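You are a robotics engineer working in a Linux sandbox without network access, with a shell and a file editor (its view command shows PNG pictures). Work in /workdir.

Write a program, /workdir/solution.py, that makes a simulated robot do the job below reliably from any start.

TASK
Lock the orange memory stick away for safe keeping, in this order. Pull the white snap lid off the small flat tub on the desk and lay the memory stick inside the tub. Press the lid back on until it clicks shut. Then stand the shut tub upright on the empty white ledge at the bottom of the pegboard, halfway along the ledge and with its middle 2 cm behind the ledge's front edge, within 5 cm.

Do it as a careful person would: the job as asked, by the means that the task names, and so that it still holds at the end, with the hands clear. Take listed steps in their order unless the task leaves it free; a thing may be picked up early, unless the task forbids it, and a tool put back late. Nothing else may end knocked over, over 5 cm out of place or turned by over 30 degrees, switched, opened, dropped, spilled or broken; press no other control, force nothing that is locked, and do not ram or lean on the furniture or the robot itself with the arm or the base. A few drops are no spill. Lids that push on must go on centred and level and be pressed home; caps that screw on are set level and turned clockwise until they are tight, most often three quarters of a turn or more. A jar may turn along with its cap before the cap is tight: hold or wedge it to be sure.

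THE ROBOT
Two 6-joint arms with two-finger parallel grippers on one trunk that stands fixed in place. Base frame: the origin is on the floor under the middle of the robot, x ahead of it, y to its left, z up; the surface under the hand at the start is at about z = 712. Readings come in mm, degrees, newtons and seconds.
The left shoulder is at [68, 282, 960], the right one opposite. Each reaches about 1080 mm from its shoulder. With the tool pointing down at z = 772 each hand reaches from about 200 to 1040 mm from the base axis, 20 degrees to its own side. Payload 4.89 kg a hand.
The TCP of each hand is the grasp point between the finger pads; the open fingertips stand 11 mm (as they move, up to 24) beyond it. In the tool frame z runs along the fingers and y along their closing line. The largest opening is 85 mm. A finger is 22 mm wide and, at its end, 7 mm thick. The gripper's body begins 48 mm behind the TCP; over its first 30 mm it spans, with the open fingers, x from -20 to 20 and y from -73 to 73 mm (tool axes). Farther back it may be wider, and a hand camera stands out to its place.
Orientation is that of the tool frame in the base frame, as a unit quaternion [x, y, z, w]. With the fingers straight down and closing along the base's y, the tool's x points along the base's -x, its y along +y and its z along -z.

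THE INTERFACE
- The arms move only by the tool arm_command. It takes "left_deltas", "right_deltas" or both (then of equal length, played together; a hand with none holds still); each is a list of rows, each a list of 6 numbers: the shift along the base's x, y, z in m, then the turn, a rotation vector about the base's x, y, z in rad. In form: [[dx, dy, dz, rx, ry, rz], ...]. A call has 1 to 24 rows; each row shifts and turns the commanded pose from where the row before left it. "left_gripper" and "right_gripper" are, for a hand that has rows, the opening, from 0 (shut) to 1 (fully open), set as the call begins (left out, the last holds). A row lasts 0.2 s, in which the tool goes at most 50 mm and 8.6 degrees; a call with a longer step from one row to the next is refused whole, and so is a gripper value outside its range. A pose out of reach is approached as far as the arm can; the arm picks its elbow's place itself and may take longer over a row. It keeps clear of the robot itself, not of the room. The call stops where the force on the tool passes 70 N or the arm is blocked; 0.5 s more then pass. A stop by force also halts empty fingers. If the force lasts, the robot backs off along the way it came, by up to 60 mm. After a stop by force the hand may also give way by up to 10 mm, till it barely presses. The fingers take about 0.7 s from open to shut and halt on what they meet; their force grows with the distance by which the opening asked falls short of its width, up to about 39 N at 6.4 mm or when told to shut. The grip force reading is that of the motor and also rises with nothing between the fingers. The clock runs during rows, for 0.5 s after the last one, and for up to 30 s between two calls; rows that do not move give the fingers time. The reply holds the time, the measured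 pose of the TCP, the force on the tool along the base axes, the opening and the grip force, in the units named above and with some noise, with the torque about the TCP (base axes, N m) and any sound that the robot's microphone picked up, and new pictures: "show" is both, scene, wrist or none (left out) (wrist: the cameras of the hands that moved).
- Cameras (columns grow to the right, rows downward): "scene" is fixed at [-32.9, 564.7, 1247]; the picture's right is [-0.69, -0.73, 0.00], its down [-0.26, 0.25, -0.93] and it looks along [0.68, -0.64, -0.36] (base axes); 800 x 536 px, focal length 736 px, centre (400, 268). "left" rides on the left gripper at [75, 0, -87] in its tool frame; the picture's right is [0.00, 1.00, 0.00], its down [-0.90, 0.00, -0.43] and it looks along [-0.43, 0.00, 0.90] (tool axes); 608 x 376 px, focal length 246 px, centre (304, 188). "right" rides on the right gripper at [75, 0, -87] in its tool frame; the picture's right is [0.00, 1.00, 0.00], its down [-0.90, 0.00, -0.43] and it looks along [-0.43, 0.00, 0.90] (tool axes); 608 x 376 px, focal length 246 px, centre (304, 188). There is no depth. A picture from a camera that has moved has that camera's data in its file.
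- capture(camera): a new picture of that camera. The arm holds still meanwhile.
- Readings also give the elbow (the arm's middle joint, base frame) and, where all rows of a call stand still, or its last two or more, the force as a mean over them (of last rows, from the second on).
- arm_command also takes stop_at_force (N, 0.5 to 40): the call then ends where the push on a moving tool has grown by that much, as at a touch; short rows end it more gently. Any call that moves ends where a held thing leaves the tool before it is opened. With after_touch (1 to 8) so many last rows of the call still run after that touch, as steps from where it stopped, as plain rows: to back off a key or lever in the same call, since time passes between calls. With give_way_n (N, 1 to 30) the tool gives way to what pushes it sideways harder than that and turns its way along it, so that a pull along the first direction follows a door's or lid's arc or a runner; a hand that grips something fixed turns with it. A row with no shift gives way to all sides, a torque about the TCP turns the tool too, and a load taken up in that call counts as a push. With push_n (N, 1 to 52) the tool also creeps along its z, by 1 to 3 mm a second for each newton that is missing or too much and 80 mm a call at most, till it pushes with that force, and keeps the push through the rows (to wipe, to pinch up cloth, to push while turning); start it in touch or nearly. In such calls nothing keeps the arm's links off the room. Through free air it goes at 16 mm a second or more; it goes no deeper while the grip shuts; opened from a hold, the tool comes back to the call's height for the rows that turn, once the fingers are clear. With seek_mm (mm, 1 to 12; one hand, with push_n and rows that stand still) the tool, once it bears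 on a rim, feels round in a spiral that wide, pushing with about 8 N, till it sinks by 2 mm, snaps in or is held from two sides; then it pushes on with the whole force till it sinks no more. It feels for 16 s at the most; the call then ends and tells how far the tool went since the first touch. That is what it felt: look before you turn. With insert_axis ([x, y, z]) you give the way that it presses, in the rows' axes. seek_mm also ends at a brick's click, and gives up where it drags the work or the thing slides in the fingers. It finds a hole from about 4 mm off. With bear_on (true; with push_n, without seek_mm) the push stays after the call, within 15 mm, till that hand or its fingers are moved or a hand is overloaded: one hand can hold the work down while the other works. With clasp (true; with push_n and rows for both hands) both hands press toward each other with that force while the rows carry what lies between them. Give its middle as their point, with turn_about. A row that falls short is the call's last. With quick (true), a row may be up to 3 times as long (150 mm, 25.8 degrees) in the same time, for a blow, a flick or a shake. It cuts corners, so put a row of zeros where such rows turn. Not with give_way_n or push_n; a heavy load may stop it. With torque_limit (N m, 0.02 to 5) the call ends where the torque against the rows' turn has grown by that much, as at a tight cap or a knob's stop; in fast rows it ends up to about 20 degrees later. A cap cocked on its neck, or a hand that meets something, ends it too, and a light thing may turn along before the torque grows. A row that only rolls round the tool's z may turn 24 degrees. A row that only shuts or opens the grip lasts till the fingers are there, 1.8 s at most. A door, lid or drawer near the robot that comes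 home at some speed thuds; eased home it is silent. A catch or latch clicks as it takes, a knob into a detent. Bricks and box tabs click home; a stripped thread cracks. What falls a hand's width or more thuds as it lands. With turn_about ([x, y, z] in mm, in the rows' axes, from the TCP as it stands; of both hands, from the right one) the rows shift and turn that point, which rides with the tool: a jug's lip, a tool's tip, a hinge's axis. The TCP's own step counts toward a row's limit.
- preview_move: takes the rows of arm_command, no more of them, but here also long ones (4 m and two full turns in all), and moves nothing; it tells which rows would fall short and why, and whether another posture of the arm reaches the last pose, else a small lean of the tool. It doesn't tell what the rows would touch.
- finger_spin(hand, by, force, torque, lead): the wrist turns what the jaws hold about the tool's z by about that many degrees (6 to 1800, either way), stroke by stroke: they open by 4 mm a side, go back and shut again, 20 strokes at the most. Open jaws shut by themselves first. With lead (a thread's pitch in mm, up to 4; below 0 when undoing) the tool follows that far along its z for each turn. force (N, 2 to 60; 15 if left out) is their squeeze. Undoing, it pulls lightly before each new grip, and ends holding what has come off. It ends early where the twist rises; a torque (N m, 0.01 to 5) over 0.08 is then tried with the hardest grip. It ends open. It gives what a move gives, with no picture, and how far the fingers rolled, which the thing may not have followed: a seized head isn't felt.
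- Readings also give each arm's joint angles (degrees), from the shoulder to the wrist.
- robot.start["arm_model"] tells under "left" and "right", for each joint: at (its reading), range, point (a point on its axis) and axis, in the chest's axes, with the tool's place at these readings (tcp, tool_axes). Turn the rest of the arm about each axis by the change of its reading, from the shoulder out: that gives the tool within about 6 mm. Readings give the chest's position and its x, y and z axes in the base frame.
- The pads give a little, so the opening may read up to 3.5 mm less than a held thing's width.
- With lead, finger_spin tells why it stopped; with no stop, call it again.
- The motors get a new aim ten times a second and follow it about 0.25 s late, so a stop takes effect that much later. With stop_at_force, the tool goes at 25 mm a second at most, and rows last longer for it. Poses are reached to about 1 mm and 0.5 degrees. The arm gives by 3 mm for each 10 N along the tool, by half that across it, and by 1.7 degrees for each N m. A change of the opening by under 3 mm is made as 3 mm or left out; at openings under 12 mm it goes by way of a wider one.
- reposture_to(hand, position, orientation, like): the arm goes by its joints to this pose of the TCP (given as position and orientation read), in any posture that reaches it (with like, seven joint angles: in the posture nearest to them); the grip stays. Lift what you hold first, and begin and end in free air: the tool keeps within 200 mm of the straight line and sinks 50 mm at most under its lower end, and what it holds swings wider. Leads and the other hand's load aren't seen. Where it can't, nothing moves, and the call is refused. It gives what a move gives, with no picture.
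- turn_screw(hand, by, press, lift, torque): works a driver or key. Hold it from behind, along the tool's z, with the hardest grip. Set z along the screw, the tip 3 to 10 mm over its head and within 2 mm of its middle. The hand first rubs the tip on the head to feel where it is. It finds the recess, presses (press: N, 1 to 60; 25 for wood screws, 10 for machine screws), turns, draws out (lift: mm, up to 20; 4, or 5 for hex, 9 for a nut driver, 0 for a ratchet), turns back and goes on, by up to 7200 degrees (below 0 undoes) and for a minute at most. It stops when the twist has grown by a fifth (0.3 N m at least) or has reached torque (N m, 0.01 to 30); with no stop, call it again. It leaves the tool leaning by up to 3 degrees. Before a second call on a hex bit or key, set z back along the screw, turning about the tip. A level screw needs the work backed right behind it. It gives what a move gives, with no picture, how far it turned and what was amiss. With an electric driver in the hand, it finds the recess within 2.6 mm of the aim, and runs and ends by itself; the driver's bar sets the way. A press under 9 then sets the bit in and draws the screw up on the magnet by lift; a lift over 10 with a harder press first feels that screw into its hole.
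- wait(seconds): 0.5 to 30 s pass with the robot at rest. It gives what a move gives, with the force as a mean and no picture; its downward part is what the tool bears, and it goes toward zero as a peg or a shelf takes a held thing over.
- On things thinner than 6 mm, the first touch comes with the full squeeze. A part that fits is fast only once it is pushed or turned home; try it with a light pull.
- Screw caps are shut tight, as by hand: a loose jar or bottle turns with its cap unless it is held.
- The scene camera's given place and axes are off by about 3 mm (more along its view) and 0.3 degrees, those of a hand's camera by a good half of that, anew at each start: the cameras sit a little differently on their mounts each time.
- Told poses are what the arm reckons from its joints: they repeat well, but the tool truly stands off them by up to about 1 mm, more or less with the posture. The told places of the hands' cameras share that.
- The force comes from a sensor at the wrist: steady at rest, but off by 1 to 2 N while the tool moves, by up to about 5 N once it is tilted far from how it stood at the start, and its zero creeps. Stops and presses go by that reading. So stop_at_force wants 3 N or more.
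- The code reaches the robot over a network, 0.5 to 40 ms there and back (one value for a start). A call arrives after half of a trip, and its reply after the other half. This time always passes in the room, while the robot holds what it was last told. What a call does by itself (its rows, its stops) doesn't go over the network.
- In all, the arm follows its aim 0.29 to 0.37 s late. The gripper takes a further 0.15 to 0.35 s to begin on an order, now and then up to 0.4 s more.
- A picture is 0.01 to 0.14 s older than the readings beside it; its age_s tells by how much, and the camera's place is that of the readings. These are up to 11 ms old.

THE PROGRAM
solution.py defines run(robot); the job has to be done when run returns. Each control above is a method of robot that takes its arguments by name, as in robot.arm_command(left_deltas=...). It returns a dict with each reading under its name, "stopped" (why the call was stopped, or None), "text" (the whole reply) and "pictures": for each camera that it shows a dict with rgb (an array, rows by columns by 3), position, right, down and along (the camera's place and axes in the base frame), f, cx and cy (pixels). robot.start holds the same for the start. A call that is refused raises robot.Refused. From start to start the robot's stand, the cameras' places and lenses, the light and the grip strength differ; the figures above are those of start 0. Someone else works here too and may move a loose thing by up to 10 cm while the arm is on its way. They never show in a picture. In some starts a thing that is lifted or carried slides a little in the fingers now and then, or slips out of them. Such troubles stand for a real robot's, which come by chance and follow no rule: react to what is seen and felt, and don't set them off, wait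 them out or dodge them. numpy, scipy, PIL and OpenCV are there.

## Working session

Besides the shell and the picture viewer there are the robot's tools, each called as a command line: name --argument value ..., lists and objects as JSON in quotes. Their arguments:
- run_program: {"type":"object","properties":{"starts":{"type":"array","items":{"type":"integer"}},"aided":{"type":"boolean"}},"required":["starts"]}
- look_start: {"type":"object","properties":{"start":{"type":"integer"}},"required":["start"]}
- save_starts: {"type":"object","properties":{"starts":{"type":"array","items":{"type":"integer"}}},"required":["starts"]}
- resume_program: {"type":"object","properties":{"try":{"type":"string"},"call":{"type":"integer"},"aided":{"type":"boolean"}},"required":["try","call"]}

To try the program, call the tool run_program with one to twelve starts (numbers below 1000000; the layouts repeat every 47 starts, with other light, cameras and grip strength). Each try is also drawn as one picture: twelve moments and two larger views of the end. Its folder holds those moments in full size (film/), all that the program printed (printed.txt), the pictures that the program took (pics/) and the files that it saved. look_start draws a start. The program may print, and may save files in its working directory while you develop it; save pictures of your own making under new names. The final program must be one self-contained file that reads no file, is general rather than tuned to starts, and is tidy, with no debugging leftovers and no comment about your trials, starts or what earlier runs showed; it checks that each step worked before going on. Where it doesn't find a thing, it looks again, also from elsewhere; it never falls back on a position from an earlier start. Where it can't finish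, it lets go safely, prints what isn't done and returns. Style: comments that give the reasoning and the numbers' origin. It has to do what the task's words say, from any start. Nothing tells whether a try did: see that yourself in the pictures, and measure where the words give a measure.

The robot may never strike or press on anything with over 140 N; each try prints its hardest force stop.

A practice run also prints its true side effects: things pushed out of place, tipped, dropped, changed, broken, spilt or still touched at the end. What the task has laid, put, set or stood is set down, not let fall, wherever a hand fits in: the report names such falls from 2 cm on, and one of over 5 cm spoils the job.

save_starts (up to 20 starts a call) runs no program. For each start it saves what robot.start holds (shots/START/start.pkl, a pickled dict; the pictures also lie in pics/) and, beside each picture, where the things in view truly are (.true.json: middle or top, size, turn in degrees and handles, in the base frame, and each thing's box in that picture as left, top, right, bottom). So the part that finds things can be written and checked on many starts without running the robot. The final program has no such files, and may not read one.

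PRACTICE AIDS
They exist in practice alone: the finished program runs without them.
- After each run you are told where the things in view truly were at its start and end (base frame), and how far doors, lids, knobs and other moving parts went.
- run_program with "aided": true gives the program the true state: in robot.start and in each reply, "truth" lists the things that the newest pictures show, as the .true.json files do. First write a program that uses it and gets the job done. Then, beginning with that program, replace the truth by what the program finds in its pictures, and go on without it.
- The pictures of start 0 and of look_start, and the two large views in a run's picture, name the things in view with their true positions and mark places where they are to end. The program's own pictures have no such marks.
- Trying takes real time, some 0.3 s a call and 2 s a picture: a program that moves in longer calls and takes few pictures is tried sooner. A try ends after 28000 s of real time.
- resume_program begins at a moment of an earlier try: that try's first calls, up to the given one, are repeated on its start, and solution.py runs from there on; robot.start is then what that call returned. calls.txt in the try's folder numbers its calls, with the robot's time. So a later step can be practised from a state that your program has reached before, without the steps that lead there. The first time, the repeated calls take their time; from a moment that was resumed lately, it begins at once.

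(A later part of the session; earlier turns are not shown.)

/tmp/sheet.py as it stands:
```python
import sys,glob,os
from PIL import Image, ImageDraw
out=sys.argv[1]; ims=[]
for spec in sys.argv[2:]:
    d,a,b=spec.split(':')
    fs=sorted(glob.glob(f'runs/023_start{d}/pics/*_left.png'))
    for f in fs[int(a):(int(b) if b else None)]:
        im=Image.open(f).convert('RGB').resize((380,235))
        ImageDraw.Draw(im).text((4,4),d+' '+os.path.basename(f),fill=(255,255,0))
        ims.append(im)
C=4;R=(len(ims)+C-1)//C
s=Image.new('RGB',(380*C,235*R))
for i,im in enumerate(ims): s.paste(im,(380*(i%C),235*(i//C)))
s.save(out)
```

View /tmp/a.png

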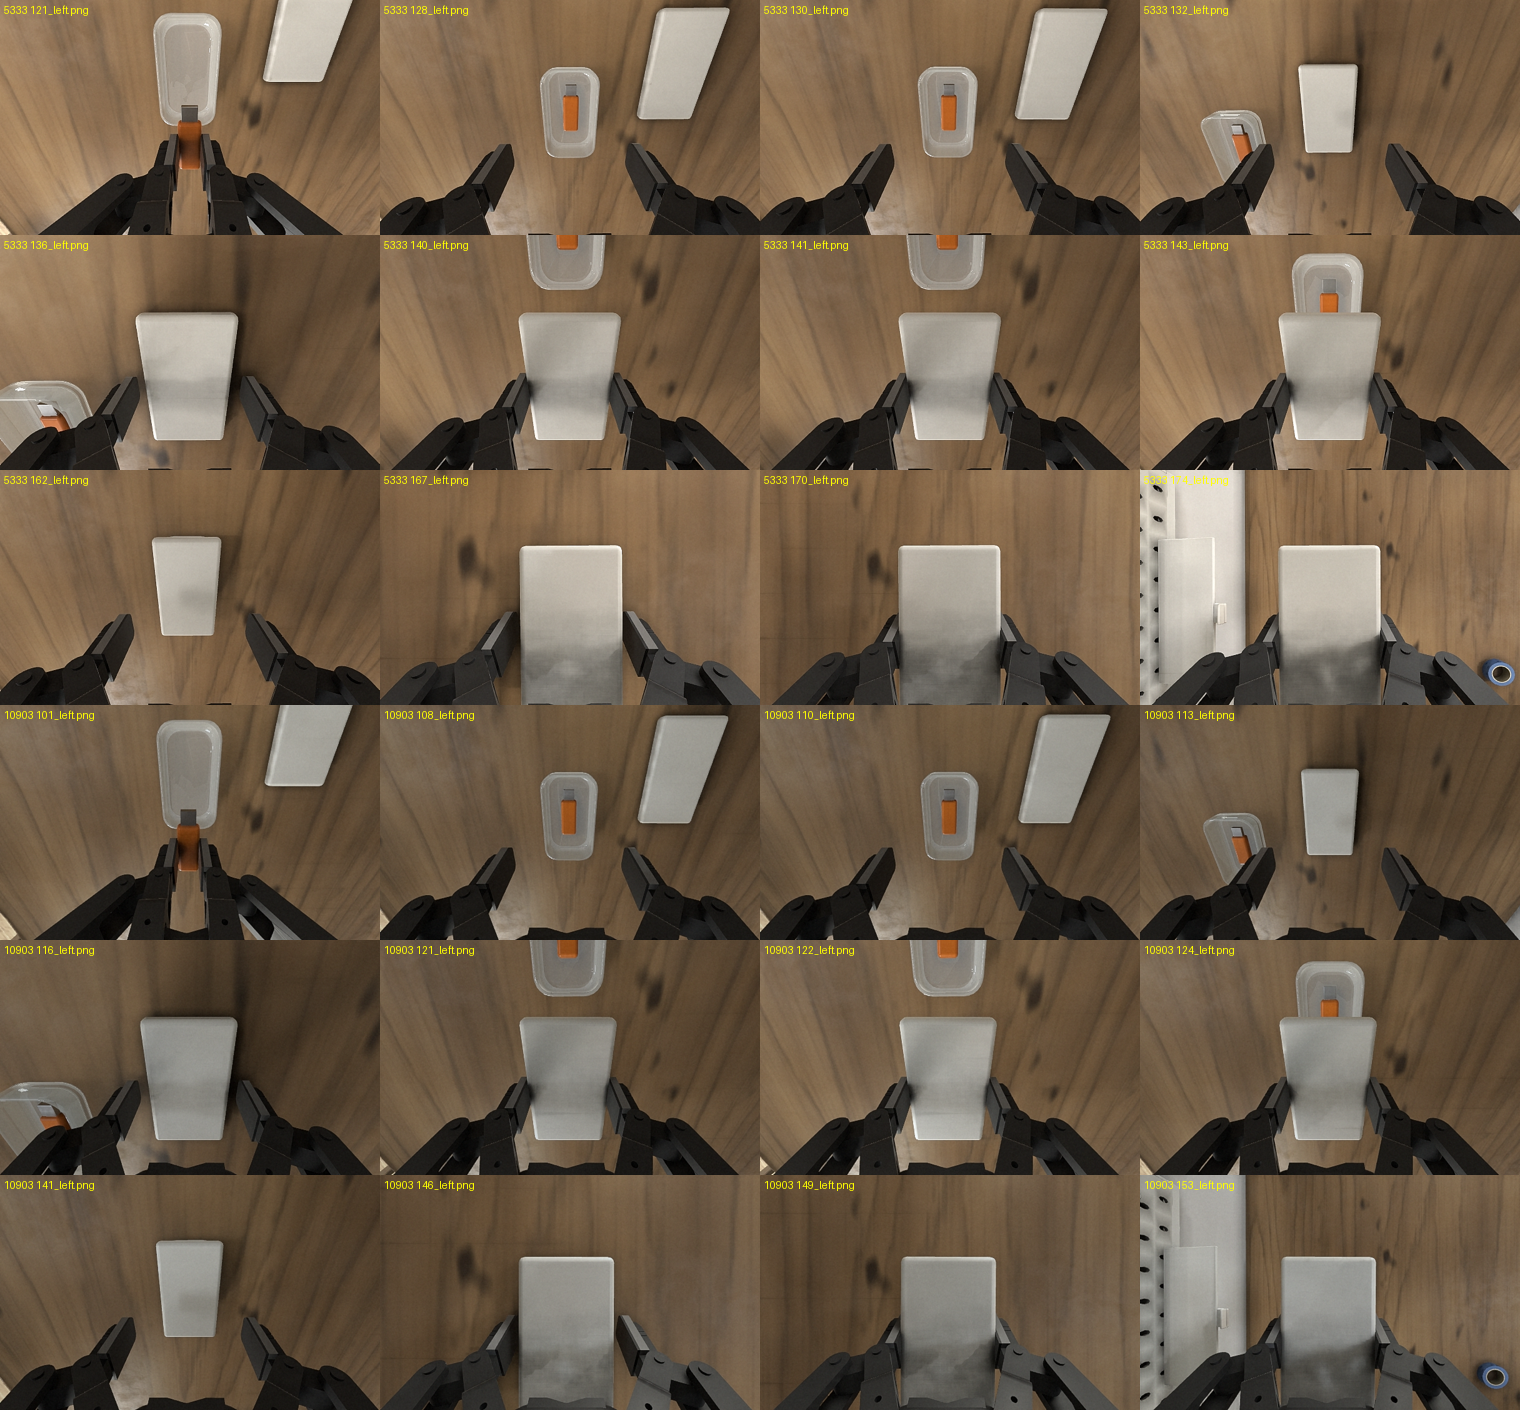

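View /tmp/b.png

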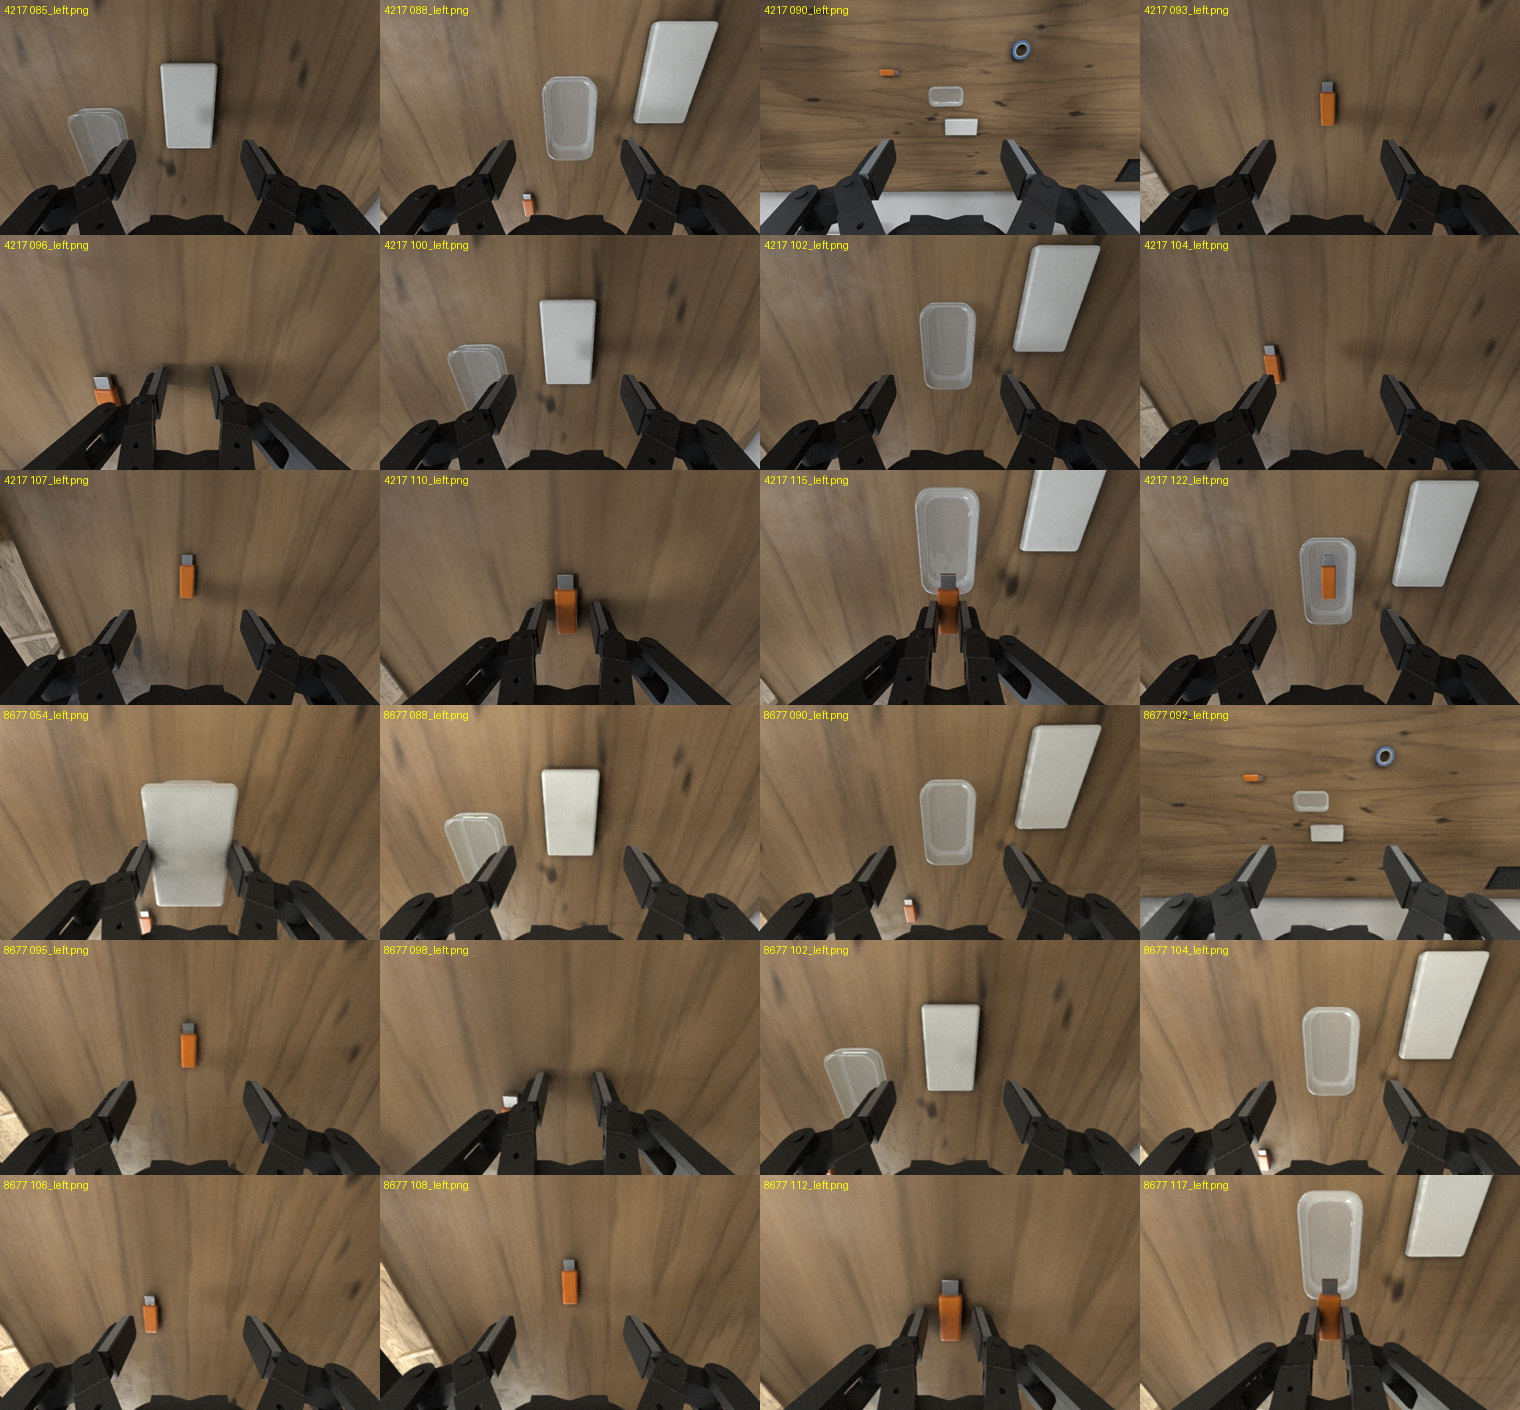

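View /tmp/c.png

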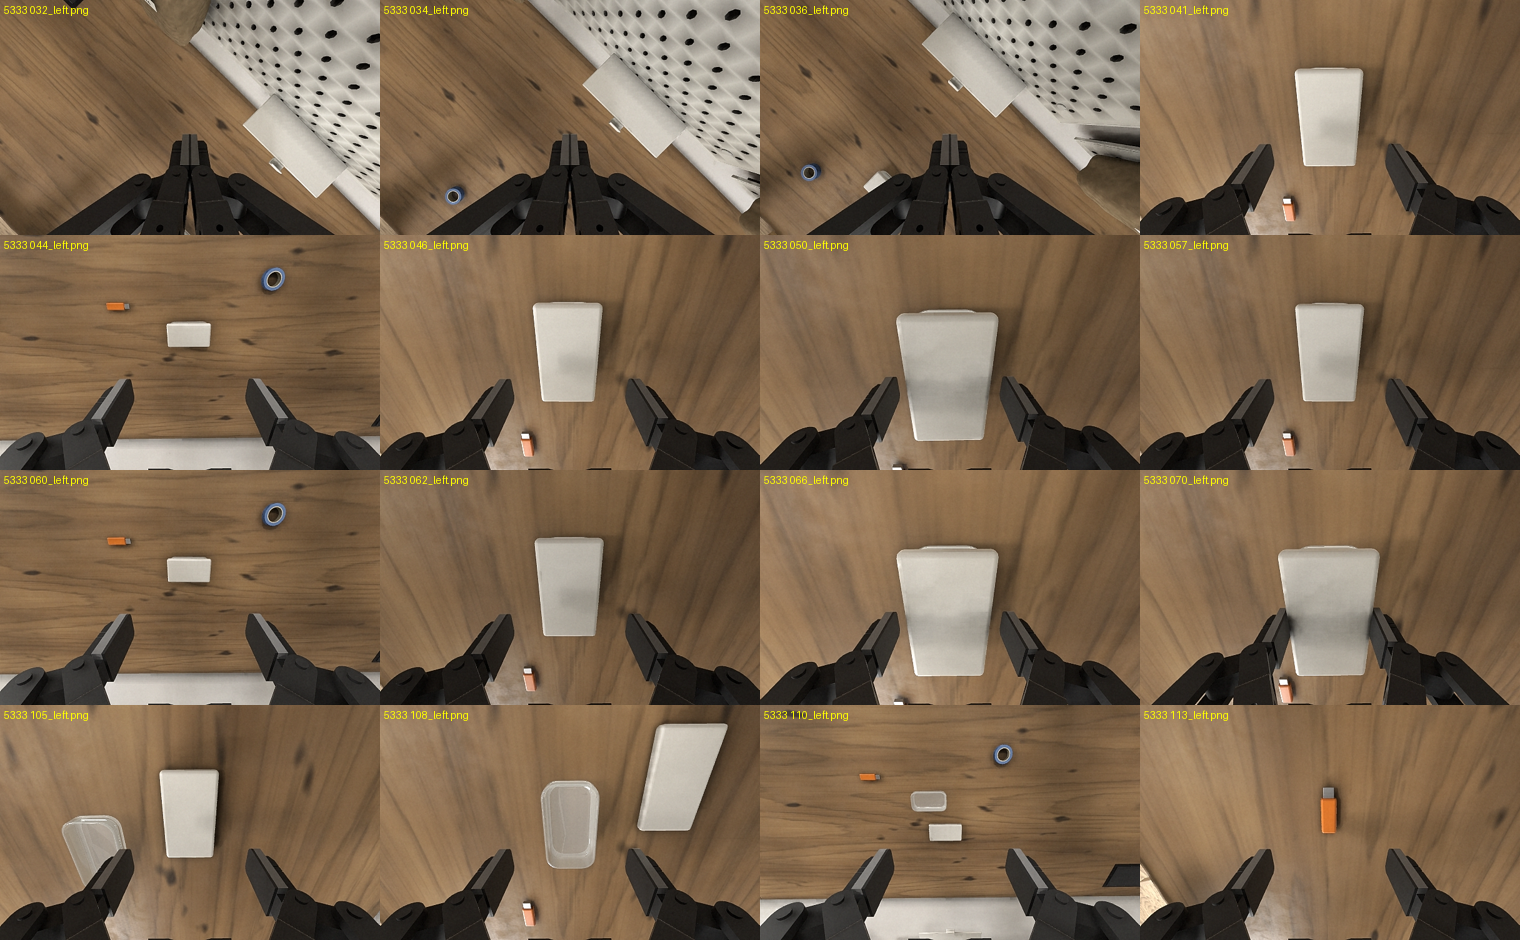

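```bash
cd /workdir && python3 /tmp/sheet.py /tmp/d.png 13127:20:22 13127:24:26 14243:20:22 14243:24:26 15359:20:22 15359:24:26
ls runs/022_start206/pics/*_left.png | xargs -n1 basename | cut -c1-3 | tr '\n' ' '
sed -i 's/023_start/022_start/' /tmp/sheet.py && python3 /tmp/sheet.py /tmp/e.png 206:18:30
python3 - <<'E'
from PIL import Image
a=Image.open('/tmp/d.png');b=Image.open('/tmp/e.png')
s=Image.new('RGB',(a.width,a.height+b.height));s.paste(a,(0,0));s.paste(b,(0,a.height));s.save('/tmp/f.png')
E
md5sum solution.py runs/023_start4217/solution.py runs/022_start206/solution.py
```

```text
000 004 006 008 011 019 022 024 026 029 031 033 038 041 043 047 051 085 088 090 093 100 102 105 107 110 115 122 124 127 130 135 136 138 152 157 160 164 81638afed11a6c0b5d04f38262c6a634  solution.py
81638afed11a6c0b5d04f38262c6a634  runs/023_start4217/solution.py
81638afed11a6c0b5d04f38262c6a634  runs/022_start206/solution.py
```

View /tmp/f.png

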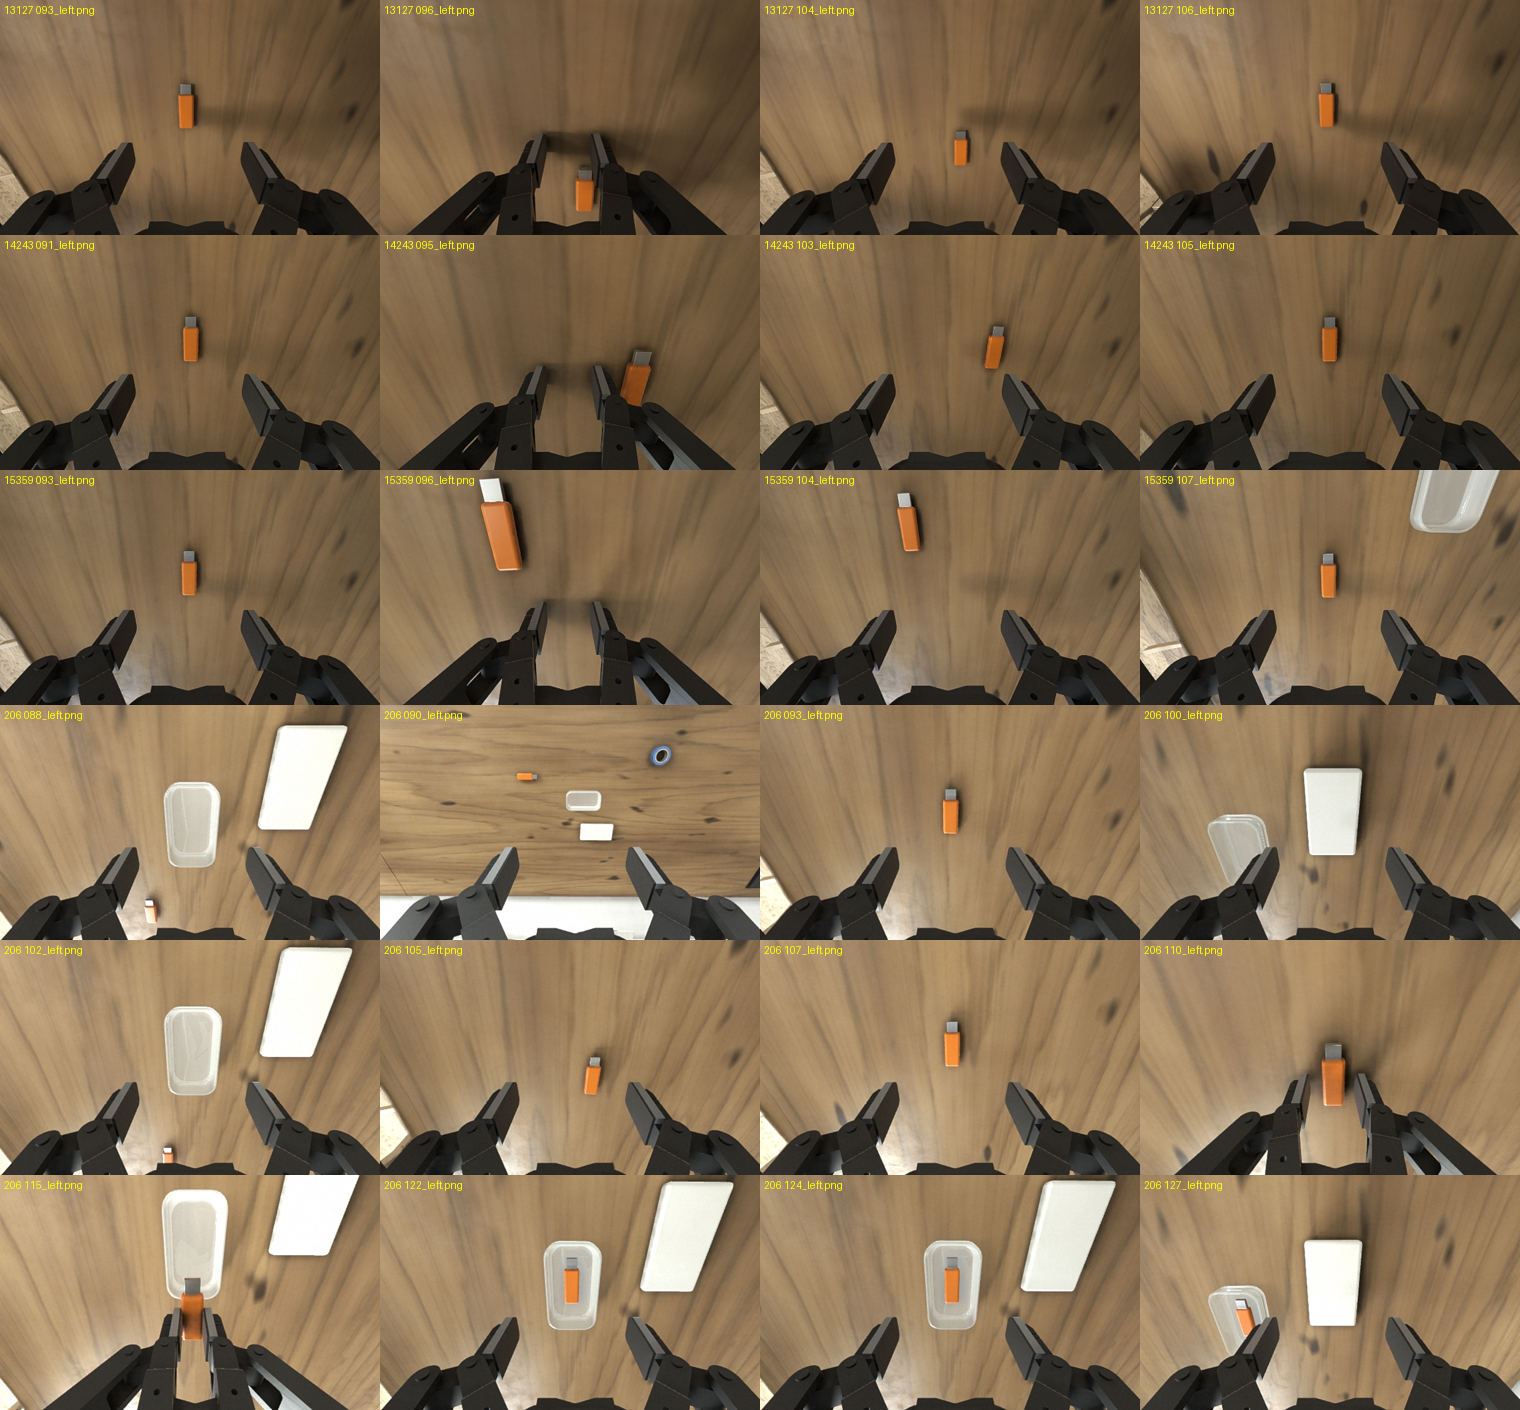

